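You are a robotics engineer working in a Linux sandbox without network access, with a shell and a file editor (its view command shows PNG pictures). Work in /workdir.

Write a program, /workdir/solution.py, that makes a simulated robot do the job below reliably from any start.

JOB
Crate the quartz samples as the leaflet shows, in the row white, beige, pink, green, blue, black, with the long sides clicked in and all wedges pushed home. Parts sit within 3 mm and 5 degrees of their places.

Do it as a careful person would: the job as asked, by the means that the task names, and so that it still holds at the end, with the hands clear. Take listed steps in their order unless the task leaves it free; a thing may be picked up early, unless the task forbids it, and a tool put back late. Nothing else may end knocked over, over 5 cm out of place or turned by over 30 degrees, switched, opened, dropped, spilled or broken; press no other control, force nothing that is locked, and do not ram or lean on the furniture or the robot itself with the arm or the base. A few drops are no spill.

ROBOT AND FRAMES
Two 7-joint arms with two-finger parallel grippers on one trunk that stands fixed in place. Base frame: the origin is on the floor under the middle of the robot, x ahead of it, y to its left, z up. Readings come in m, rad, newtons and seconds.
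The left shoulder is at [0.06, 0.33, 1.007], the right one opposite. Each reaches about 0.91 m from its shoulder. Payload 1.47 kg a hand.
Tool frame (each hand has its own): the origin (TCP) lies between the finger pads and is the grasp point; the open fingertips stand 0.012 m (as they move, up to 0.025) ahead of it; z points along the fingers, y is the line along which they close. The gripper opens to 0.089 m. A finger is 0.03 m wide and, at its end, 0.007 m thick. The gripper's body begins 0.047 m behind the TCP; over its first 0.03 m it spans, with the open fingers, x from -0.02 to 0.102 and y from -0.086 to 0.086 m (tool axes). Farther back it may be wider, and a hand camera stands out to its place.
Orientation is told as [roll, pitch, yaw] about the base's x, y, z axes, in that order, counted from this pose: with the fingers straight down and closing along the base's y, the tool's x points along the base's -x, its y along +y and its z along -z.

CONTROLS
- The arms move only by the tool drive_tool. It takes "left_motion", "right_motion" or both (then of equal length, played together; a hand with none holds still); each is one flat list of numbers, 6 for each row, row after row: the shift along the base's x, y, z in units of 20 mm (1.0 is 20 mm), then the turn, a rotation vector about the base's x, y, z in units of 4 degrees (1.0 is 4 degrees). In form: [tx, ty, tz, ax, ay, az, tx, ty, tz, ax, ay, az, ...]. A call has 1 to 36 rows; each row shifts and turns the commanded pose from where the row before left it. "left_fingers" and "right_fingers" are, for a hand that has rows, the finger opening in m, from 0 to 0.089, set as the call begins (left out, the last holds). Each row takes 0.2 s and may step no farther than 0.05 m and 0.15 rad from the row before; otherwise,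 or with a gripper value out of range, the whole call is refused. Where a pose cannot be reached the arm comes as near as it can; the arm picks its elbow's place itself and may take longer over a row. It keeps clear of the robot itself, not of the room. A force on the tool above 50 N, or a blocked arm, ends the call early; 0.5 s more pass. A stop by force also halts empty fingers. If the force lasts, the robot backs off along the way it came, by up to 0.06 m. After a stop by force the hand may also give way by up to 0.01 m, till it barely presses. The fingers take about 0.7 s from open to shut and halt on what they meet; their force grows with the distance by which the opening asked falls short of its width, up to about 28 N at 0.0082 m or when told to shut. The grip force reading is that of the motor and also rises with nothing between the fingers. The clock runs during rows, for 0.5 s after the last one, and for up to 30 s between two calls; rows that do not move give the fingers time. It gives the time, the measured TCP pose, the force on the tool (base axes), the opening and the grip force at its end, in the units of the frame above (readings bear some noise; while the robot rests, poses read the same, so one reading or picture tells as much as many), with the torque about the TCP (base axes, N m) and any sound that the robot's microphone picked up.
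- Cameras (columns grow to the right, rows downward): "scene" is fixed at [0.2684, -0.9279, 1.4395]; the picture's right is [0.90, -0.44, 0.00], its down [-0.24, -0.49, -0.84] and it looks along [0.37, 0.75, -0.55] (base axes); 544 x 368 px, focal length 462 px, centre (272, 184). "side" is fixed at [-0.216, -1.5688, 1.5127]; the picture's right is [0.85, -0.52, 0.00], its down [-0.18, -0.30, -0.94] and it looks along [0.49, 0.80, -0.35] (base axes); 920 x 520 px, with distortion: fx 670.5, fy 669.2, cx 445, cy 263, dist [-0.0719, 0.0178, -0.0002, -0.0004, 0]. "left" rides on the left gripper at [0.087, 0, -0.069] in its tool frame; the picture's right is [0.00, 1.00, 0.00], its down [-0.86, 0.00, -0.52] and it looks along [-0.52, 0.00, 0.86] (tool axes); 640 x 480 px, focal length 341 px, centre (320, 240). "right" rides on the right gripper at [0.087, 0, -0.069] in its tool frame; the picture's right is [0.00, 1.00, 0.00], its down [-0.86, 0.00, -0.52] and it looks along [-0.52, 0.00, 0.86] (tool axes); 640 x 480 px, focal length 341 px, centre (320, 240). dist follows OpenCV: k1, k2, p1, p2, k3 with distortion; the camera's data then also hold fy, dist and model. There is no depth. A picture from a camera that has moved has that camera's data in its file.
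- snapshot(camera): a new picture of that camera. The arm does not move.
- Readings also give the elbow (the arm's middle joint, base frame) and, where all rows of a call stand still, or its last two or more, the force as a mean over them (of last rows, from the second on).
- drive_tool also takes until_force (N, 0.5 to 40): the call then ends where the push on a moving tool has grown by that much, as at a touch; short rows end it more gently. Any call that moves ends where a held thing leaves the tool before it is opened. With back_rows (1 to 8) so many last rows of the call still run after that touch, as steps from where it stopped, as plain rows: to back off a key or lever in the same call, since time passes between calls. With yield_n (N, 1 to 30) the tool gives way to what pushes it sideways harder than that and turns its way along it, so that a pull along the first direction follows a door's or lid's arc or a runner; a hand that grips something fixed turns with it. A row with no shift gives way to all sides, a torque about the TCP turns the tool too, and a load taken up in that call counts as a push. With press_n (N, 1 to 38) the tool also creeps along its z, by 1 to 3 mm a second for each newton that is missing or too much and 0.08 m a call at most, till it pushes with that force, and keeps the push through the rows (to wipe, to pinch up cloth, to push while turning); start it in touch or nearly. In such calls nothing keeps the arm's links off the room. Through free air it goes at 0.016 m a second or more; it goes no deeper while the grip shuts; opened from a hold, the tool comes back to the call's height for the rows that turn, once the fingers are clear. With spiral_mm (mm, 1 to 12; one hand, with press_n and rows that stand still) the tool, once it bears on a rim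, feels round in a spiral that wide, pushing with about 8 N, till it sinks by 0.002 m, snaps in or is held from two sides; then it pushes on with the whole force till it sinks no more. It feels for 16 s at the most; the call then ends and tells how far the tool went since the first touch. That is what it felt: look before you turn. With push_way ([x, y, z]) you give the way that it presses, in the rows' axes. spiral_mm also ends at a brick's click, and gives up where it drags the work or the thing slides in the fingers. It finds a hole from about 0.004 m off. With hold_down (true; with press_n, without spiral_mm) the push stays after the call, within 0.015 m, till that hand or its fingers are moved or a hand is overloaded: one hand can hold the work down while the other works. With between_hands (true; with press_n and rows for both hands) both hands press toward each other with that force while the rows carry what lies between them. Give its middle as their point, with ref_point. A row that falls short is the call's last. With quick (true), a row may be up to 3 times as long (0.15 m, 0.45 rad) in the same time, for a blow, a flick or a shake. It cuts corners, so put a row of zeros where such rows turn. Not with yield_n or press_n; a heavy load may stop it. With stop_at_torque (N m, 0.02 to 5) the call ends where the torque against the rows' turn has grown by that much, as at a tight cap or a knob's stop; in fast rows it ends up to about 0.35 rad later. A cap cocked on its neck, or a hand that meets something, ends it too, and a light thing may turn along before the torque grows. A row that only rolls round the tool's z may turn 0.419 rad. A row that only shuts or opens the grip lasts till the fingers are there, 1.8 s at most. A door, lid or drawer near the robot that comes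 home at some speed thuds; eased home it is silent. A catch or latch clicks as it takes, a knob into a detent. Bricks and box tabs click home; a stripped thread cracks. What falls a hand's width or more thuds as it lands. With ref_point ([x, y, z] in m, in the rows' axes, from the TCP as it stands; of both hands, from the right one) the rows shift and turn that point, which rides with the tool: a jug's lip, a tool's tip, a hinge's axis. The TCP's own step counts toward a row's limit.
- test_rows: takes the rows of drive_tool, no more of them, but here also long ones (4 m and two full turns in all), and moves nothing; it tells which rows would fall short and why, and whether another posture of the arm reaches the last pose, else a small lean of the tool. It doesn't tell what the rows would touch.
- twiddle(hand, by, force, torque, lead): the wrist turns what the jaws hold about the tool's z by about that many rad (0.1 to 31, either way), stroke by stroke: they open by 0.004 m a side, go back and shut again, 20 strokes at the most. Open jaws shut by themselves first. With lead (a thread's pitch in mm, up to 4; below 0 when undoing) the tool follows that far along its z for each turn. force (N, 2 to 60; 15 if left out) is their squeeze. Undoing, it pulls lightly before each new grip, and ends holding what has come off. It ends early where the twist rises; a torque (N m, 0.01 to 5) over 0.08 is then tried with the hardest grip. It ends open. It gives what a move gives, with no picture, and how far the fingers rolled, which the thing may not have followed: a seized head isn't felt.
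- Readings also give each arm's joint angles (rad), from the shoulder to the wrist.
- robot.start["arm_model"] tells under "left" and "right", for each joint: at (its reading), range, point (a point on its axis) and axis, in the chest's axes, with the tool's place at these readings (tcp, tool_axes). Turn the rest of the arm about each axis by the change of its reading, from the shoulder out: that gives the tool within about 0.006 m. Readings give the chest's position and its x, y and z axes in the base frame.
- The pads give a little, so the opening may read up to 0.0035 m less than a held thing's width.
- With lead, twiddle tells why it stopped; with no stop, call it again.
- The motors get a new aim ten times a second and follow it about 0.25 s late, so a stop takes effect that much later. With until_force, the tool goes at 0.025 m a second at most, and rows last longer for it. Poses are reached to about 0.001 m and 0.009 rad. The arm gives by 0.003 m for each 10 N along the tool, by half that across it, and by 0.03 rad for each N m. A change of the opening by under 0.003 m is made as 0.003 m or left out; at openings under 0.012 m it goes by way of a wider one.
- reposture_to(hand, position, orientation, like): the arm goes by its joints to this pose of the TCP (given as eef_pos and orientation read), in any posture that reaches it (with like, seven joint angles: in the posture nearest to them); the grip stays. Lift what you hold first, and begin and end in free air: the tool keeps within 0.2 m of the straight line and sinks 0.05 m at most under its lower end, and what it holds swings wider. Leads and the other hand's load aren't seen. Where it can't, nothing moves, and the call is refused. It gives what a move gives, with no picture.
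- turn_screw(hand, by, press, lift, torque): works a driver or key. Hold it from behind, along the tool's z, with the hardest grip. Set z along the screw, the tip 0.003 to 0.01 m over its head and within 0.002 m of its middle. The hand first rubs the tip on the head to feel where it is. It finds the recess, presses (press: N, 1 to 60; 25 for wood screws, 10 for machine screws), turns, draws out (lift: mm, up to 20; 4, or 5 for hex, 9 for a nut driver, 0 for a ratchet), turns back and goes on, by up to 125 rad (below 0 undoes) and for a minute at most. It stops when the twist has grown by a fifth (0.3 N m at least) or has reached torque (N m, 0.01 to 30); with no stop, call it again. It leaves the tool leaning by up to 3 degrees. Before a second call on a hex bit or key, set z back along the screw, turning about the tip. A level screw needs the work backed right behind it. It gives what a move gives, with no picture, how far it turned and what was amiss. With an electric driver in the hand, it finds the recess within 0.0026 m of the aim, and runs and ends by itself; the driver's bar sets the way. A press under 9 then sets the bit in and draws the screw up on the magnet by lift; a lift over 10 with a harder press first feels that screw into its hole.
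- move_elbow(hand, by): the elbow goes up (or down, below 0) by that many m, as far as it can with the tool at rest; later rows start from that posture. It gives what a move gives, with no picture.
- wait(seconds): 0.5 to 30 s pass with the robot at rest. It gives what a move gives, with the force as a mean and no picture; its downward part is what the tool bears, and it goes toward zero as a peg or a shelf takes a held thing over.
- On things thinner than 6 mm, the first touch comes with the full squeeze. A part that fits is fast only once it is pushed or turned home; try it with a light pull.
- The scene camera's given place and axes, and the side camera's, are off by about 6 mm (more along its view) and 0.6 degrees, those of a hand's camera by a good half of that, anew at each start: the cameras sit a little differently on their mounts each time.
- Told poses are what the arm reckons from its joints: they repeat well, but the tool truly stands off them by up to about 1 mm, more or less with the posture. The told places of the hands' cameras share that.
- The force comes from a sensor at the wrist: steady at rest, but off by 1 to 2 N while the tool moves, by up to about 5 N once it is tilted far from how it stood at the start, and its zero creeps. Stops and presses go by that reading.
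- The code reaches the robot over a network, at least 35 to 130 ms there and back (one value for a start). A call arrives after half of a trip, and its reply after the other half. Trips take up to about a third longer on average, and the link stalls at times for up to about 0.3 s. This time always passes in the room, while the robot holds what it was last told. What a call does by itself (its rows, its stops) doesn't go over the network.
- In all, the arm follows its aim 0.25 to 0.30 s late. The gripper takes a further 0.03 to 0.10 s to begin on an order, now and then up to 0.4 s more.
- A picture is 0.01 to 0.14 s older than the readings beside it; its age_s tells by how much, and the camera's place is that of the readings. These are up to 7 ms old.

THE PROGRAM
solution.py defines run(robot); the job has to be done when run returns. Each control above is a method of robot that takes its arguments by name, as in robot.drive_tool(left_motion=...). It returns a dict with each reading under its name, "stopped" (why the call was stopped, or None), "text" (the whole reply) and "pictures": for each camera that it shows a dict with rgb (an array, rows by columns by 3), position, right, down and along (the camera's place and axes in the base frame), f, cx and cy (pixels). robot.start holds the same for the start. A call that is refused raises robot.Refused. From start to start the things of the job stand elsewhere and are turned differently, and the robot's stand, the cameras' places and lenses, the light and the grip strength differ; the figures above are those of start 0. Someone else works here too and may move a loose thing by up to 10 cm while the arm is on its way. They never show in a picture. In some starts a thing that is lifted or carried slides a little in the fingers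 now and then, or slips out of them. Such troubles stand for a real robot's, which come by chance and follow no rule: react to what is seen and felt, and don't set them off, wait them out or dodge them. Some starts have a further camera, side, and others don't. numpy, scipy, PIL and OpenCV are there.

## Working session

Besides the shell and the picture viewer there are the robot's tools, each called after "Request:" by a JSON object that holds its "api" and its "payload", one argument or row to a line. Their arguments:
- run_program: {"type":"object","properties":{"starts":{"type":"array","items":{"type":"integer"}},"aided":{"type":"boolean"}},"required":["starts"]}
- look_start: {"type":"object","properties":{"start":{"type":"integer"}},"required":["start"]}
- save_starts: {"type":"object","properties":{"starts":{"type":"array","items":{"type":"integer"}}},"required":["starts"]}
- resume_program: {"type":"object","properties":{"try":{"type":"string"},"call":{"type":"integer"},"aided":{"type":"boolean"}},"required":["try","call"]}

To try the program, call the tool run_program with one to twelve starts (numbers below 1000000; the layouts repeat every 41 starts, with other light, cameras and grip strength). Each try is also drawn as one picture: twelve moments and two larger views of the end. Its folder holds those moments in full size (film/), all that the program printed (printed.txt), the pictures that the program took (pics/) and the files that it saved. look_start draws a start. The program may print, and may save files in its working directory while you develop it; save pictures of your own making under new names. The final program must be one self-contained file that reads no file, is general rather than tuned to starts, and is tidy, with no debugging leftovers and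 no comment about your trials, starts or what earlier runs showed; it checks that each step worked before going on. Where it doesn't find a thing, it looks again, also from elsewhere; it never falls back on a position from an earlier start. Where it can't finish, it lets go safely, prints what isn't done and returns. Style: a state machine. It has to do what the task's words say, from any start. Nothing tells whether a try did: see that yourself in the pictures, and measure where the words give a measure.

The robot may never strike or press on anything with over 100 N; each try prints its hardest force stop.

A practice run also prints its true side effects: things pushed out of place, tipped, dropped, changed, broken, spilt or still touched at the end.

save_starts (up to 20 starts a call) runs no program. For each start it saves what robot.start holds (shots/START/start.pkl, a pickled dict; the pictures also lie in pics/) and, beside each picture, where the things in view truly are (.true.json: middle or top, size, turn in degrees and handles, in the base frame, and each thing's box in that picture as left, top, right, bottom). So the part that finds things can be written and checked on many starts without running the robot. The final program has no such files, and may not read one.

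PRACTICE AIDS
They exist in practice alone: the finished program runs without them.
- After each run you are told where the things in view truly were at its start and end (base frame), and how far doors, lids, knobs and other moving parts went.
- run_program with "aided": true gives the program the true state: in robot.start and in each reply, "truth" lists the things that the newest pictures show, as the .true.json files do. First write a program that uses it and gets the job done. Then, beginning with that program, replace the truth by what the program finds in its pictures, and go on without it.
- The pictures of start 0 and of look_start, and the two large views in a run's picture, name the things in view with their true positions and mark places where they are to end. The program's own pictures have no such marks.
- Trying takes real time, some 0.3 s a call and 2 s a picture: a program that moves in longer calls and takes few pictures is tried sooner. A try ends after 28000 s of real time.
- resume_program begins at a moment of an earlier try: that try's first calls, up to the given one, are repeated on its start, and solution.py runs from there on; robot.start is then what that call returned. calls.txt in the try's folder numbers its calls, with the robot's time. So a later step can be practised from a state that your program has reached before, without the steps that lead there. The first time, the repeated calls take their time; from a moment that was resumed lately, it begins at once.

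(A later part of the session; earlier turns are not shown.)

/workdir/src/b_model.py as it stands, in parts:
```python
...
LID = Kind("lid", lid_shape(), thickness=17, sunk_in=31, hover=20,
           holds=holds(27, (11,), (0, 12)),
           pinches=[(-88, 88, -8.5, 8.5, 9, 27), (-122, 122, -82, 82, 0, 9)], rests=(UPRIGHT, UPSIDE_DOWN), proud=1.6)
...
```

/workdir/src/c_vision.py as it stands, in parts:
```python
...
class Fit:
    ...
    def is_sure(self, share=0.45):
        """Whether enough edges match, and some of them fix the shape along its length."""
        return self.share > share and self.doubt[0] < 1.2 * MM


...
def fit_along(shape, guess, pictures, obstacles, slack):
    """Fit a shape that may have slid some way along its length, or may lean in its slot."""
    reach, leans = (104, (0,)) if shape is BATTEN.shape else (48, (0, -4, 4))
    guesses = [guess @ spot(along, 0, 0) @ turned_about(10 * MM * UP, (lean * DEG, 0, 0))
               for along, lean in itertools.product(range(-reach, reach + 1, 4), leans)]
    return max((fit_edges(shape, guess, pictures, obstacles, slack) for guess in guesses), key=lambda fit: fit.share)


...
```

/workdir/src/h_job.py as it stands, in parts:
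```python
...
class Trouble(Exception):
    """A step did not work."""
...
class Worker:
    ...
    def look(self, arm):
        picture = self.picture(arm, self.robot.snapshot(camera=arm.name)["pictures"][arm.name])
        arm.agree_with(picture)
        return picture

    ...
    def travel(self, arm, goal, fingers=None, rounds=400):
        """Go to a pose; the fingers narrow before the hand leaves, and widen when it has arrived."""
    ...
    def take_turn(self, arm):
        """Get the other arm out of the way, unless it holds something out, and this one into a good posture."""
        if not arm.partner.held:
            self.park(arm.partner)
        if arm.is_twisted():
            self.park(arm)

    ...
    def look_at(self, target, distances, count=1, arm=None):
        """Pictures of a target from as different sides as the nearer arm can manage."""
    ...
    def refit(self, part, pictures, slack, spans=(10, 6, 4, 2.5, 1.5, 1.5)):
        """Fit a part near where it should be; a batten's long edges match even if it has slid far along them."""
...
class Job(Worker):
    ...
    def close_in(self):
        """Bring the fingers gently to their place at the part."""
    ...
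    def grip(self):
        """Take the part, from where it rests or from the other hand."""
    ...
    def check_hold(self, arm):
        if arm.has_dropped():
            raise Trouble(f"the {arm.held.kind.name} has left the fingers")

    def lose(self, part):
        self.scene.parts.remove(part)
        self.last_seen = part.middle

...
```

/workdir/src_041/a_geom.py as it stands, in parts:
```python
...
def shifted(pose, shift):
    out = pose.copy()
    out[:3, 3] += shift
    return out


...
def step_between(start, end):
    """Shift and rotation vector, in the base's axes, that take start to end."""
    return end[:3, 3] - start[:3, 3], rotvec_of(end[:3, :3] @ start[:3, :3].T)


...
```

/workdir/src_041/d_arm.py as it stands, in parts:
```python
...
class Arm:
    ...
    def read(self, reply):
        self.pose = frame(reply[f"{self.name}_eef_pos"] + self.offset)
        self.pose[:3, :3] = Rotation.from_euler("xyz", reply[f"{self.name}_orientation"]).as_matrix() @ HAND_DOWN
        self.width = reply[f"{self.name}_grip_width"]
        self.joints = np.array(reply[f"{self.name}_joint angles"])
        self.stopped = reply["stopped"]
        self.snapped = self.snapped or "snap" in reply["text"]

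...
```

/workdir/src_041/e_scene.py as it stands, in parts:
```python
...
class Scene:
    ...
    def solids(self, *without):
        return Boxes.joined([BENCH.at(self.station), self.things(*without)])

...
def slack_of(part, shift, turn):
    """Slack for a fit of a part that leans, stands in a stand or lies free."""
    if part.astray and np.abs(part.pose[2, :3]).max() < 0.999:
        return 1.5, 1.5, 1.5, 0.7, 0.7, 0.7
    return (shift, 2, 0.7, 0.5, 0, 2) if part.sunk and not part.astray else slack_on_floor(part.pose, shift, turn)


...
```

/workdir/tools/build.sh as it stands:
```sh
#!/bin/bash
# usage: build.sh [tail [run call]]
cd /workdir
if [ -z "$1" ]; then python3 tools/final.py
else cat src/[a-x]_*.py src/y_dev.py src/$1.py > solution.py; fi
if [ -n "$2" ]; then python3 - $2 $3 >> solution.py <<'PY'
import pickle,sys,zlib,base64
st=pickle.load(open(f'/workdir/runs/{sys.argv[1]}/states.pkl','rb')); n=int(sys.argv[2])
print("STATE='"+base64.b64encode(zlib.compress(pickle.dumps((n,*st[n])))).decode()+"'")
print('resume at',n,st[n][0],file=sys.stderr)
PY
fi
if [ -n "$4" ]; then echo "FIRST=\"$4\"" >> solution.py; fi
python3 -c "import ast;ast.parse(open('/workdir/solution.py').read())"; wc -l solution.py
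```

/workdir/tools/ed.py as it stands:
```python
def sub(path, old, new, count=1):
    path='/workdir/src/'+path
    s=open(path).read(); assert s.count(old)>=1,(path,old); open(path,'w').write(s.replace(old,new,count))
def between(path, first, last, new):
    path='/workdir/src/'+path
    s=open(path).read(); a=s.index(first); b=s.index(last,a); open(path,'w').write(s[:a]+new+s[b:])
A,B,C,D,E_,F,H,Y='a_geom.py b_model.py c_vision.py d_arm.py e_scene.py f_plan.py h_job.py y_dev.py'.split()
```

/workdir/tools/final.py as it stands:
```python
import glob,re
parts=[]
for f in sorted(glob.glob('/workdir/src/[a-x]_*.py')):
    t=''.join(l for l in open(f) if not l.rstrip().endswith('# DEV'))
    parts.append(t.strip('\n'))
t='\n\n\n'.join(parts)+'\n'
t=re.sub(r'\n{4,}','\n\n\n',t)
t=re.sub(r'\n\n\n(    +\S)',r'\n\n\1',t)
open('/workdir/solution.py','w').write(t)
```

```bash
cd /workdir; python3 - <<'EOF'
exec(open('/workdir/tools/ed.py').read())
between(H,'''    def approach(self):''','''    def close_in(self):''','''    def look_before_pick(self):
        """Go to where the hand starts to come in; give a picture from there, and the part's fit to it."""
        plan = self.plan
        self.travel(plan.arm, shifted(plan.pick, plan.run_up), plan.opening)
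        pictures = [self.look(plan.arm)]
        return pictures, self.refit(plan.part, pictures, slack_of(plan.part, 4, 4))

    def approach(self):
        """Bring the hand close to the part and see exactly where it is; from above as well, if its ends don't show."""
        plan = self.plan
        arm, part = plan.arm, plan.part
        self.take_turn(arm)
        pictures, fit = self.look_before_pick()
        if fit.share > 0.4 and not (fit.is_sure(0) or part.astray):
            earlier, from_above = fit, self.look_at(part.middle, (0.22, 0.28), 2, arm)
            pictures, fit = self.look_before_pick()
            if fit.share > earlier.share - 0.12:    # else it has been moved since
                pictures += from_above
                fit = self.refit(part, pictures, slack_of(part, 4, 4))
        if part.sunk and not part.astray and fit.share < 0.6:
            fit = fit_along(part.kind.shape, part.pose, pictures, self.scene.solids(part), slack_of(part, 3, 3))
        will_do = fit.share > 0.4 and (part.sought or part.astray)
        if will_do or fit.is_sure(0.45 if part.sunk or part.kind is LID else 0.6):
            moved, part.pose = np.linalg.norm(step_between(part.pose, fit.pose)[0]), fit.pose
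            if moved > 0.02 and not part.astray:
                raise Trouble(f"the {part.kind.name} has been moved")
        elif arm.partner.held:
            self.check_hold(arm.partner)
        elif not (part.astray and fit.count < 12):
            self.lose(part)
            raise Trouble(f"the {part.kind.name} isn't seen where it was")
        part.sought = False
        return self.grip if plan.grip.width else self.shove

''')
EOF
tools/build.sh z_run 042_start446 196
```

```text
2692 solution.pyresume at 196 choose
```

Request:
{"api": "resume_program", "payload": {
  "try": "041_start446",
  "call": 199
}}

```text
start 446: the program ran to its end; ended at 1182 s after 282 calls; force stops 0; side effects: none; picture: runs/045_start446/film.png
truly, at the start (base frame, m): notched comb middle [0.4, -0.03, 0.766], turned -90.0 degrees; short crate end middle [0.462, 0.28, 0.798], turned 0.0 degrees; padded batten middle [0.638, 0.224, 0.747], turned 174.0 degrees; notched comb middle [0.444, -0.03, 0.766], turned -90.0 degrees; short crate end middle [0.638, 0.28, 0.798], turned 0.0 degrees; padded batten middle [0.682, 0.151, 0.747], turned 12.0 degrees; white quartz sample middle [0.575, -0.245, 0.786], turned -90.0 degrees; beige quartz sample middle [0.425, -0.245, 0.786], turned -90.0 degrees; pink quartz sample middle [0.675, -0.245, 0.786], turned -90.0 degrees; green quartz sample middle [0.475, -0.245, 0.786], turned -90.0 degrees; blue quartz sample middle [0.625, -0.245, 0.786], turned -90.0 degrees; black quartz sample middle [0.525, -0.245, 0.786], turned -90.0 degrees; slotted crate lid middle [0.603, -0.495, 0.753], turned 9.0 degrees; red crate wedge middle [0.339, -0.021, 0.75], turned 15.0 degrees; red crate wedge middle [0.433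, 0.213, 0.75], turned 149.0 degrees; red crate wedge middle [0.44, 0.136, 0.75], turned 104.0 degrees
truly, at the end (base frame, m): notched comb middle [0.549, -0.03, 0.785], turned -90.0 degrees; short crate end middle [0.575, 0.075, 0.828], turned 0.0 degrees; padded batten middle [0.601, -0.03, 0.872], turned -90.0 degrees; notched comb middle [0.601, -0.03, 0.785], turned -90.0 degrees; short crate end middle [0.574, -0.135, 0.828], turned 0.0 degrees; padded batten middle [0.549, -0.031, 0.872], turned -90.0 degrees; white quartz sample middle [0.575, 0.053, 0.824], turned 0.0 degrees; beige quartz sample middle [0.576, 0.02, 0.824], turned 0.0 degrees; pink quartz sample middle [0.575, -0.013, 0.824], turned -1.0 degrees; green quartz sample middle [0.575, -0.046, 0.824], turned 0.0 degrees; blue quartz sample middle [0.575, -0.079, 0.824], turned 0.0 degrees; black quartz sample middle [0.575, -0.112, 0.824], turned 0.0 degrees; slotted crate lid middle [0.574, -0.03, 0.894], turned 90.0 degrees; red crate wedge middle [0.629, 0.025, 0.899], turned 90.0 degrees; red crate wedge middle [0.52, -0.085, 0.899], turned -90.0 degrees; red crate wedge middle [0.629, -0.085, 0.899], turned 90.0 degrees
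Trouble in carry: stopped on the way: stopped in row 12 (left hand): the held thing left the tool; the commanded pose is now the m
   ^ 337
STOCK wedge True 0 [409.7 179.1 748.7] [0. 1. 0.]
== #354 HAND fetch wedge fetch-astray w10: right tilt180 lean-90 tw0 x41 z5 open34 cost6.3
== #365 near right wedge fetch-astray w18: left tilt8 lean0 tw0 x-9 z28 open42 cost0.9
Trouble in grip: the fingers didn't shut on the wedge
   ^ 424
The samples are crated.
```

```bash
cd /workdir; grep -v "^   #.* \(r\|l\)[0-9]*  \[" runs/045_start446/log.txt | cut -c1-130 | head -150
```

```text
-- choose 196
== #196 right end: left tilt16 lean0 tw0 x-4 z116 open33 cost1.5
   #198 t=472 l2 fingers=0.033 [619.3 279.6 919.4] F=[0.5, 1.1, 0.7] w=32.4  g=0.0 T=[-0.13, 0.12, -0.02] J=[ -3  10   9 118  -5  
   fit part [-1.3  0.1 -0.2  0.   0.  -0. ] share 0.74 n 123 doubt [0.1 0.4 0.3 0.4 0.  0.1]
-- grip 199
   #201 t=476 l9 force=4 [633.4 279.2 862. ] F=[0.5, 0.9, 0.9] w=32.4  g=0.1 T=[-0.1, 0.14, -0.01] J=[ -1  18   7 118  -8  29  11]
   #202 t=477 l3 fingers=0.0 [633.7 279.3 862. ] F=[0.6, 0.9, 0.8] w=9.2  g=28.1 T=[-0.1, 0.15, -0.02] J=[ -1  18   7 117  -8  29 
   #203 t=480 l11 force=20 [633.9 279.5 910.2] F=[0.3, 1.0, -0.2] w=9.2  g=28.3 T=[-0.12, 0.1, -0.03] J=[ -2  14   8 115  -6  36  
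-- carry 203
   fit crate [-0.3  0.2  0.4 -0.  -0.  -0.3] share 0.64 n 525 doubt [0.1 0.1 0.2 0.  0.  0. ] crate-station [ 0.   0.2  0.4 -0.2]
   fit hand 1 0.65 72 slid 0.65 72 [-0.4  0.  -0.1 -0.   0.2  0. ] 
   fit part [-0.4  0.  -0.   0.   0.  -0. ] share 0.65 n 72 doubt [0.1 0.1 0.2 0.1 0.1 0.1]
-- lower 205
   #206 t=492 l35 force=6 [ 570.4 -134.2  934.5] F=[0.9, 0.2, -2.4] w=8.9 row 25 : FORCE g=27.6 T=[-0.26, 0.1, -0.02] J=[ 26  41  
   at [-0.3 -0.7 42.  -0.3 -0.2  0.3]
   fit crate [ 0.1 -0.1  0.1  0.  -0.   0. ] share 0.58 n 274 doubt [0.1 0.1 0.2 0.  0.  0.1] crate-station [ 0.1  0.2  0.4 -0.2]
   fit hand 1 0.69 72 slid 0.69 72 [ 0.1 -0.   0.1 -0.   0.1  0.1] 
   #208 t=493.9 move_elbow pos=[ 549.2 -556.2 1070. ] right J=[ 10  13 -41  88  10  80  -8] None
   fit crate across [ 0.5 -0.8  0.5 -0.  -0.  -0.2] share 0.52 n 233 doubt [0.3 0.3 0.2 0.  0.  0.2] crate-station [ 0.6 -0.6  0.9
   fit hand 2 0.52 210 slid 0.56 200 [ 0.3 -0.   0.  -0.  -0.3  0.1] ACROSS
      kept 211 right end
   fit part [ 0.1  0.1 -0.1  0.   0.  -0.1] share 0.52 n 210 doubt [0.1 0.1 0.1 0.1 0.1 0.1]
   at [-0.2 -0.6 41.8 -0.2 -0.1  0.3]
   at [-0.2 -0.6 41.8 -0.2 -0.1  0.3]
   #212 t=506 l8 n=10 n=2 way=[ 0  0 -1] [ 570.6 -134.9  930.2] F=[-2.3, 2.5, 9.4] w=8.9  g=27.8 T=[0.0, 0.26, -0.02] J=[ 26  41  
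   at [-0.2 -1.1 36.7 -0.2 -0.1  0.2]
   at [-0.2 -1.1 36.7 -0.2 -0.1  0.2]
   #213 t=508 l8 n=14 n=2 way=[ 0  0 -1] [ 570.6 -134.5  910.5] F=[-0.2, 0.9, 4.6] w=8.9  g=28.1 T=[-0.09, 0.19, -0.03] J=[ 26  41
   at [ 0.5 -1.2 17.  -0.5 -0.5  0.1]
   at [ 0.5 -1.2 17.  -0.5 -0.5  0.1]
   #214 t=510 l8 n=18 n=2 way=[ 0  0 -1] [ 570.4 -134.5  891.8] F=[-2.7, 3.3, 14.6] w=9.2  g=27.5 T=[0.02, 0.32, -0.01] J=[ 26  42
   at [ 0.6 -1.4 -1.7 -0.6 -0.6  0.2]
   at [ 0.6 -1.4 -1.7 -0.6 -0.6  0.2]
   at [ 0.6 -1.4 -1.7 -0.6 -0.6  0.2]
   at [ 0.6 -1.4 -1.7 -0.6 -0.6  0.2]
   #215 t=512 l4 n=2 n=2 way=[ 0  0 -1] [ 570.3 -134.1  891.8] F=[2.5, -0.9, 2.1] w=8.9  g=27.5 T=[-0.25, 0.07, -0.02] J=[ 26  42 
   at [ 0.8 -1.1 -1.6 -0.6 -0.8  0.2]
-- release 215
   #216 t=513 l3 fingers=0.015 [ 569.  -133.1  888.8] F=[0.7, 0.7, 0.8] w=15.1  g=0.1 T=[-0.09, 0.16, -0.01] J=[ 26  42  28  77 -3
-- check 217
   fit crate [-0.1  0.1 -0.1  0.  -0.   0. ] share 0.59 n 523 doubt [0.1 0.1 0.1 0.  0.  0. ] crate-station [ 0.   0.2  0.4 -0.1]
   fit part [-0.2 -0.5 -0.6 -0.3 -0.1  0.2] share 0.71 n 123 doubt [0.4 0.5 0.4 0.6 0.6 0.1]
-- choose 218
== #218 left end: left tilt0 lean0 tw0 x0 z114 open33 cost0.6
   #220 t=522 l2 fingers=0.033 [462.4 279.7 919.7] F=[0.4, 0.9, 0.6] w=33.2  g=0.0 T=[-0.13, 0.08, 0.01] J=[ -9  -9  16 135   3  5
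   fit part [-1.2 -0.4  0.2 -0.  -0.  -0. ] share 0.70 n 129 doubt [0.2 0.4 0.3 0.4 0.  0.1]
-- grip 221
   #223 t=526 l9 force=4 [462.  280.2 859.6] F=[0.4, 0.8, 0.6] w=33.2  g=0.1 T=[-0.11, 0.07, 0.01] J=[ -9  -3  16 140   1  43   6]
   #224 t=527 l3 fingers=0.0 [461.9 280.3 859.7] F=[0.3, 1.0, 0.8] w=8.9  g=28.3 T=[-0.08, 0.04, 0.01] J=[ -9  -3  16 140   1  43 
   #225 t=530 l11 force=20 [461.7 280.2 907.6] F=[0.5, 1.1, -0.2] w=8.9  g=27.6 T=[-0.15, 0.09, 0.01] J=[ -9  -8  15 136   3  52  
-- carry 225
   fit crate [-0.6  0.  -0.5  0.  -0.  -0.1] share 0.65 n 721 doubt [0.1 0.1 0.1 0.  0.  0. ] crate-station [-0.6  0.3 -0.1 -0.2]
   fit hand 1 0.62 74 slid 0.61 73 [ 0.   0.  -0.5 -0.   0.2  0.1] 
   fit part [-0.1 -0.1  0.1 -0.   0.  -0.1] share 0.62 n 74 doubt [0.1 0.1 0.2 0.1 0.1 0.1]
-- lower 227
   #228 t=539 l35 force=6 [575.6  74.4 939.2] F=[1.0, 0.7, 0.4] w=8.9 row 23 : FORCE g=27.5 T=[-0.08, 0.15, 0.02] J=[  4  23  27  
   at [-0.3 -0.9 50.  -0.1  0.2 -0.1]
   fit crate [-0.2 -0.1  0.3 -0.  -0.   0.2] share 0.61 n 376 doubt [0.1 0.1 0.1 0.  0.  0. ] crate-station [-0.8  0.2  0.2  0. ]
   fit hand 1 0.63 70 slid 0.68 70 [ 0.1 -0.3 -0.5  0.   0.2  0. ] 
   #230 t=540.9 move_elbow pos=[ 548.2 -558.5 1069.7] right J=[ 10  13 -41  88  10  80  -9] None
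   fit crate across [ 1.1  0.9 -0.1 -0.   0.  -0.5] share 0.68 n 280 doubt [0.1 0.2 0.1 0.  0.  0.1] crate-station [ 0.4  1.1  0.1
   fit hand 2 0.49 224 slid 0.57 224 [ 0.1 -0.2 -1.   0.  -0.7 -0.1] ACROSS
      kept 233 left end
   fit part [-0.1  0.2  0.1  0.   0.   0.1] share 0.49 n 224 doubt [0.1 0.1 0.1 0.1 0.1 0.1]
   at [ 0.2 -0.5 49.8 -0.1  0.2 -0.3]
   at [ 0.2 -0.5 49.8 -0.1  0.2 -0.3]
   #234 t=554 l8 n=10 n=2 way=[ 0  0 -1] [575.4  74.8 935.1] F=[1.5, 0.0, 4.2] w=8.9  g=27.7 T=[-0.14, 0.02, 0.04] J=[  4  24  27 
   at [-0.4 -1.  44.7 -0.3  0.4 -0.1]
   at [-0.4 -1.  44.7 -0.3  0.4 -0.1]
   #235 t=556 l8 n=14 n=2 way=[ 0  0 -1] [575.2  75.  915.4] F=[1.5, -0.6, 4.6] w=9.2  g=27.8 T=[-0.17, -0.02, 0.08] J=[  4  25  2
   at [-0.5 -1.1 25.  -0.5  0.3  0. ]
   at [-0.5 -1.1 25.  -0.5  0.3  0. ]
   #236 t=558 l8 n=18 n=2 way=[ 0  0 -1] [575.1  74.6 889.5] F=[-2.3, 2.0, 9.4] w=8.9  g=28.1 T=[-0.07, 0.43, 0.02] J=[  5  26  25
   at [-0.7 -1.  -0.9 -0.2  0.4  0. ]
   at [-0.7 -1.  -0.9 -0.2  0.4  0. ]
   at [-0.7 -1.  -0.9 -0.2  0.4  0. ]
   at [-0.7 -1.  -0.9 -0.2  0.4  0. ]
   #237 t=560 l4 n=2 n=2 way=[ 0  0 -1] [575.1  74.7 889.5] F=[2.3, -0.5, 2.1] w=8.9  g=28.2 T=[-0.17, 0.43, 0.02] J=[  5  26  25 
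   at [-0.7 -0.9 -0.9 -0.2  0.4  0. ]
-- release 237
   #238 t=561 l3 fingers=0.015 [574.9  74.7 889.5] F=[0.4, 1.0, 1.0] w=15.1  g=0.1 T=[-0.13, 0.08, 0.01] J=[  5  26  25  99 -13  5
-- check 239
   fit crate [ 0.2 -0.3 -0.2 -0.  -0.  -0.1] share 0.62 n 606 doubt [0.1 0.1 0.1 0.  0.  0. ] crate-station [-0.6 -0.1  0.  -0. ]
   fit part [-0.3 -0.6 -0.2 -0.3  0.3  0.1] share 0.71 n 128 doubt [0.5 0.5 0.5 0.6 0.4 0.1]
-- choose 240
== #240 far batten: left tilt8 lean0 tw0 x-2 z28 open36 cost0.6
   #242 t=568 l2 fingers=0.036 [649.  223.1 827.9] F=[0.5, 0.8, 1.0] w=35.9  g=0.0 T=[-0.13, 0.06, 0.02] J=[ -4  41  19  82 -13  6
   fit part [-0.1  0.1 -0.2  0.  -0.  -0.1] share 0.89 n 43 doubt [1.8 0.1 0.6 0.5 0.5 0.1]
   #245 t=572 l2 fingers=0.089 [568.9 237.  867.9] F=[0.4, 0.7, 0.7] w=88.8  g=0.1 T=[-0.05, 0.15, -0.01] J=[-17   7  26 138 -10  
   #249 t=579.7 move_elbow pos=[622.6 149.9 929.2] left J=[   5   33   28   83  -36   79 -114] None
   #250 t=588 l34 fingers=0.036 [647.7 223.3 827.8] F=[0.9, 0.9, 0.8] w=35.9  g=0.0 T=[-0.15, 0.14, 0.03] J=[ 5 40  7 83 -5 66  7]
   fit part [-0.5  0.1 -0.2  0.   0.  -0.1] share 0.89 n 43 doubt [1.8 0.1 0.6 0.5 0.5 0.1]
   fit part [ 0.1  0.3  0.   0.2  0.  -0. ] share 0.77 n 194 doubt [0.2 0.1 0.2 0.5 0.2 0.1]
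-- grip 251
   #253 t=591 l8 force=4 [640.4 223.8 768.8] F=[0.8, 1.2, 1.0] w=35.9  g=0.0 T=[-0.18, 0.1, 0.03] J=[ 5 43  7 87 -5 58  7]
   #254 t=593 l3 fingers=0.0 [640.3 223.9 768.7] F=[0.8, 1.2, 0.9] w=11.9  g=27.9 T=[-0.18, 0.13, 0.03] J=[ 5 43  7 87 -5 58  7]
   #255 t=595 l5 force=20 [640.4 223.7 787.6] F=[0.7, 0.9, 0.4] w=11.9  g=27.9 T=[-0.15, 0.11, 0.02] J=[ 5 41  7 87 -4 60  7]
-- carry 255
   fit crate [ 0.5 -0.1  0.2  0.  -0.  -0.2] share 0.59 n 324 doubt [0.  0.1 0.1 0.  0.  0. ] crate-station [-0.1 -0.2  0.2 -0.2]
   fit hand 1 0.76 26 slid 0.9 26 [-0.3 -0.  -0.   0.   0.3  0.1] 
   fit part [-0.  -0.  -0.   0.   0.  -0.1] share 0.76 n 26 doubt [0.4 0.1 0.3 0.1 0.1 0.1]
-- lower 257
   #258 t=604 l10 force=6 [601.1 -28.3 893. ] F=[-0.4, 1.8, 5.4] w=11.9  g=28.3 T=[-0.19, 0.13, -0.03] J=[ 32  36  -1  81   9  59 
   at [ 0.2  0.6 -0.7  0.1 -0.2  0.3]
   at [ 0.2  0.6 -0.7  0.1 -0.2  0.3]
   at [ 0.2  0.6 -0.7  0.1 -0.2  0.3]
-- release 258
   #259 t=606 l3 fingers=0.018 [600.9 -28.2 892.8] F=[0.0, 0.9, 0.7] w=18.1  g=0.0 T=[-0.1, 0.15, 0.0] J=[ 32  36  -1  81   9  59 
-- check 260
   fit crate [-0.2 -0.5 -0.3 -0.   0.  -0. ] share 0.55 n 420 doubt [0.1 0.1 0.1 0.  0.  0. ] crate-station [-0.4 -0.7 -0.1 -0.2]
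   fit part [-0.9  0.1 -0.2  0.   0.1  0.1] share 0.86 n 43 doubt [2.3 0.2 0.8 1.  0.7 0.1]
second look 261 far batten
   #263 t=615 l2 fingers=0.089 [541.2   9.2 993.1] F=[0.8, 0.8, 0.6] w=88.8  g=0.1 T=[-0.06, 0.19, -0.06] J=[ 21   4  13 116  -2  
   fit crate [-0.1  0.7  0.3 -0.  -0.   0.1] share 0.57 n 1962 doubt [0.  0.  0.1 0.  0.  0. ] crate-station [-0.5  0.   0.2 -0.2]
   fit part [ 0.5  0.3 -0.7  0.6 -0.  -0. ] share 0.72 n 174 doubt [0.3 0.1 0.3 0.8 0.3 0.1]
-- choose 266
== #266 near batten: left tilt-8 lean0 tw0 x-18 z28 open36 cost1.1
   #267 t=630 l36 fingers=0.036 [673.3 149.6 828.5] F=[0.9, 0.9, 0.5] w=35.9  g=0.0 T=[-0.14, 0.15, 0.01] J=[16 48 -2 69  6 70 25]
   fit part [-1.7 -0.2 -0.1 -0.   0.1 -0. ] share 0.91 n 39 doubt [1.7 0.1 0.7 0.5 0.5 0.1]
   #270 t=637 l2 fingers=0.089 [700.4 223.4 927.3] F=[0.4, 1.0, 0.7] w=88.8  g=0.1 T=[-0.1, 0.08, -0.01] J=[ 11  44 -15  62  32  8
   #274 t=648 l18 fingers=0.036 [672.7 149.  827. ] F=[0.5, 1.0, 0.7] w=35.6  g=0.1 T=[-0.14, 0.07, 0.02] J=[19 48 -5 69  8 70 24]
   fit part [-1.9 -0.2 -0.  -0.   0.1 -0.1] share 0.90 n 39 doubt [1.7 0.1 0.7 0.5 0.5 0.1]
   fit part [-1.  -0.1 -0.7  0.1  0.1 -0.1] share 0.84 n 192 doubt [0.3 0.1 0.2 0.5 0.2 0.1]
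-- grip 275
   #277 t=652 l9 force=4 [664.4 147.1 766.6] F=[1.1, 0.9, 0.8] w=35.6 row 9 : FORCE g=0.1 T=[-0.13, 0.16, 0.01] J=[19 51 -5 73  8 
   #279 t=655 l3 fingers=0.0 [664.  147.  767.7] F=[1.1, 0.8, 0.5] w=11.9  g=28.1 T=[-0.12, 0.16, 0.01] J=[19 51 -5 73  8 63 24]
   #280 t=656 l5 force=20 [664.5 146.6 785.9] F=[1.1, 0.9, 0.5] w=11.9  g=27.7 T=[-0.14, 0.17, 0.0] J=[19 50 -5 73  8 65 24]
-- carry 280
   fit crate [ 0.1 -0.1  0.3 -0.  -0.   0.1] share 0.59 n 321 doubt [0.  0.1 0.1 0.  0.  0. ] crate-station [-0.4 -0.1  0.5 -0.1]
   fit hand 1 0.52 23 slid 0.82 23 [-0.2  0.2 -2.  -0.  -1.1  0.1] 
   #284 t=666.3 move_elbow pos=[ 548.2 -558.6 1069.7] right J=[  8  12 -38  89   9  80  -8] None
   fit crate across [ 0.5 -0.6 -0.3  0.  -0.  -0.2] share 0.60 n 712 doubt [0.2 0.2 0.3 0.  0.  0.1] crate-station [ 0.1 -0.7  0.2
   fit hand 2 0.47 125 slid 0.63 125 [-0.3  0.2 -1.6  0.   0.1  0.1] ACROSS
   SLID 287 near batten
   fit part [-0.  -0.2  1.6 -0.  -0.1 -0.1] share 0.63 n 125 doubt [0.4 0.1 0.3 0.1 0.2 0.1]
-- lower 287
   #288 t=679 l10 force=6 [549.1 -11.9 892.2] F=[-0.2, 1.6, 5.7] w=11.9  g=28.0 T=[-0.05, 0.17, 0.07] J=[ 26  33  15  84 -15  70 -
   at [ 0.3  0.2 -0.8 -0.  -0.1  0. ]
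   at [ 0.3  0.2 -0.8 -0.  -0.1  0. ]
   at [ 0.3  0.2 -0.8 -0.  -0.1  0. ]
-- release 288
   #289 t=680 l3 fingers=0.018 [549.3 -11.6 892. ] F=[2.0, 1.5, 0.5] w=18.1  g=0.1 T=[-0.13, 0.13, 0.0] J=[ 26  33  15  84 -15  69
-- check 290
   fit crate [ 0.3  0.  -0.2 -0.   0.   0.1] share 0.60 n 401 doubt [0.1 0.1 0.1 0.  0.  0. ] crate-station [-0.1 -0.   0.3  0. ]
   fit part [ 0.7  0.2 -0.2 -0.  -0.1 -0.1] share 0.81 n 39 doubt [2.2 0.2 0.9 1.  0.7 0.1]
second look 291 near batten
   #293 t=688 l2 fingers=0.089 [ 503.2  -88.3 1053.3] F=[0.8, 0.8, 0.7] w=88.8  g=0.2 T=[-0.1, 0.17, 0.02] J=[  38   36   26   56 
   fit crate [-0.4 -0.2  0.1 -0.  -0.  -0.1] share 0.56 n 1718 doubt [0.1 0.  0.1 0.  0.  0. ] crate-station [-0.4 -0.2  0.5 -0. ]
   fit part [ 0.1  0.2 -0.4  0.5 -0.2 -0.1] share 0.70 n 152 doubt [0.3 0.1 0.3 0.8 0.3 0.1]
-- choose 296
```

```bash
cd /workdir; grep -B16 -A14 "didn't shut" runs/045_start446/log.txt | cut -c1-140; tools/build.sh; cp -r src src_046
```

```text
   #414 t=1014 l3 fingers=0.024 [647.8  25.1 922.4] F=[1.3, 0.9, 0.5] w=24.0  g=0.0 T=[-0.1, 0.24, 0.0] J=[ 22  35   9  78 -10  60  34]
   #415 t=1016 l7  [639.1  24.9 981.9] F=[1.3, 0.8, 0.7] w=24.0  g=0.1 T=[-0.08, 0.24, -0.01] J=[ 22  32  10  74 -10  68  33]
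-- check 415
   fit crate [-0.2  0.   0.1  0.   0.  -0.1] share 0.61 n 482 doubt [0.1 0.1 0.1 0.  0.  0.1] crate-station [-0.9  0.2 -0.  -0.1]
   fit part [ 1.1  0.  -0.2 -0.   0.2  0.6] share 0.72 n 50 doubt [0.4 0.2 0.9 0.8 0.8 0.6]
-- choose 416
== #416 near left wedge: right tilt24 lean0 tw0 x-15 z30 open42 cost1.5
   #417 t=1020 l18  [ 549.2  561.8 1069.6] F=[1.3, 0.4, 0.5] w=24.0  g=0.0 T=[-0.03, 0.22, 0.01] J=[-15  11 -13  88   4  79  -5]
   #418 t=1026 r25 fingers=0.042 [ 386.5 -367.   824.6] F=[-0.8, -0.1, 1.3] w=42.1  g=0.0 T=[-0.08, -0.08, -0.05] J=[ -15   -4   -3  148   2
   fit part [-3.5 -0.9 -0.2  0.   0.1 -0.3] share 0.88 n 55 doubt [0.2 0.1 0.6 0.5 0.5 0.4]
-- grip 419
   #420 t=1028 r3  [ 386.3 -361.3  804.9] F=[-0.3, 0.0, 1.5] w=42.1  g=0.0 T=[-0.11, -0.02, -0.02] J=[ -14   -1   -3  149   31   47 -138]
   #421 t=1030 r8 force=4 [ 384. -345.  769.] F=[-0.3, -0.3, 1.3] w=42.1  g=0.0 T=[-0.05, -0.02, -0.02] J=[ -12    4   -1  151   37   39 -14
   #422 t=1031 r3 fingers=0.0 [ 384.  -345.2  769.2] F=[-0.6, -0.2, 1.4] w=11.9  g=28.3 T=[-0.06, -0.05, -0.03] J=[ -12    4   -1  151   37 
   #423 t=1033 r3 fingers=0.042 [ 384.  -345.2  769.2] F=[-0.6, -0.2, 1.1] w=42.4  g=0.1 T=[-0.05, -0.05, -0.03] J=[ -12    4   -1  151   37
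   #424 t=1035 r6  [ 388.1 -369.8  824. ] F=[-0.5, -0.2, 1.3] w=42.4  g=0.1 T=[-0.07, -0.04, -0.03] J=[ -15   -4   -4  148   28   50 -135]
Trouble in grip: the fingers didn't shut on the wedge

   ^ 424
-- recover 424
-- search 424
   #425 t=1038 r12  [ 451.6 -205.3  949. ] F=[-0.5, -0.2, 1.2] w=42.4  g=0.1 T=[0.07, -0.13, 0.06] J=[  5  12  22 105 -15  91 -80]
   #426 t=1039 r2 fingers=0.089 [ 451.5 -205.4  948.8] F=[-0.2, -0.3, 1.3] w=88.8  g=0.1 T=[0.09, -0.1, 0.04] J=[  5  12  22 105 -15  91 -80
   #428 t=1044 r22  [ 381.8 -315.8  929.1] F=[-0.3, -0.1, 1.2] w=88.8  g=0.1 T=[0.0, -0.03, 0.02] J=[-10 -27  12 149   7  58  -6]
   #430 t=1048 r17  [ 465.8 -239.1  958.3] F=[-0.8, -0.5, 0.9] w=88.8  g=0.1 T=[0.09, -0.15, 0.07] J=[ -9  13  33 104 -19  93  98]
   #432 t=1049.3 move_elbow pos=[ 465.7 -239.1  958.4] right J=[ -9  13  33 104 -19  93  98] None
   #433 t=1054 r19  [ 450.6 -413.7  955.5] F=[-0.7, 0.1, 1.2] w=88.8  g=0.0 T=[-0.1, -0.12, 0.0] J=[-31  10  12 107  11  91 120]
   #435 t=1059 r24  [ 548.9 -558.3 1069.7] F=[-0.5, -0.3, 1.0] w=88.8  g=0.1 T=[0.03, -0.05, 0.01] J=[-43  11  20  88  -2  79   0]
   #436 t=1067 l36  [ 343.6 -260.9  976.8] F=[1.1, 0.7, 0.3] w=24.0  g=0.0 T=[-0.06, 0.2, -0.03] J=[  43   30   29   82  -17   60 -134]
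   #437 t=1068 l2 fingers=0.089 [ 343.6 -260.8  976.9] F=[1.2, 0.7, 0.2] w=88.8  g=0.0 T=[-0.07, 0.21, -0.03] J=[  43   30   29   82  -17   
   #439 t=1074 l24  [ 345.6 -242.1  972.4] F=[1.6, 0.4, 0.7] w=88.8  g=0.0 T=[0.02, 0.29, -0.09] J=[ 56  17   9 104  -4  36   3]
2569 solution.py
```

```bash
cd /workdir; wc -l solution.py; grep -n "DEV\|truth\|open(" solution.py | head; ls
```

```text
2569 solution.py
pics
runs
shots
solution.py
src
src_022
src_035
src_037
src_038
src_039
src_040
src_041
src_046
start0
tools
view
```

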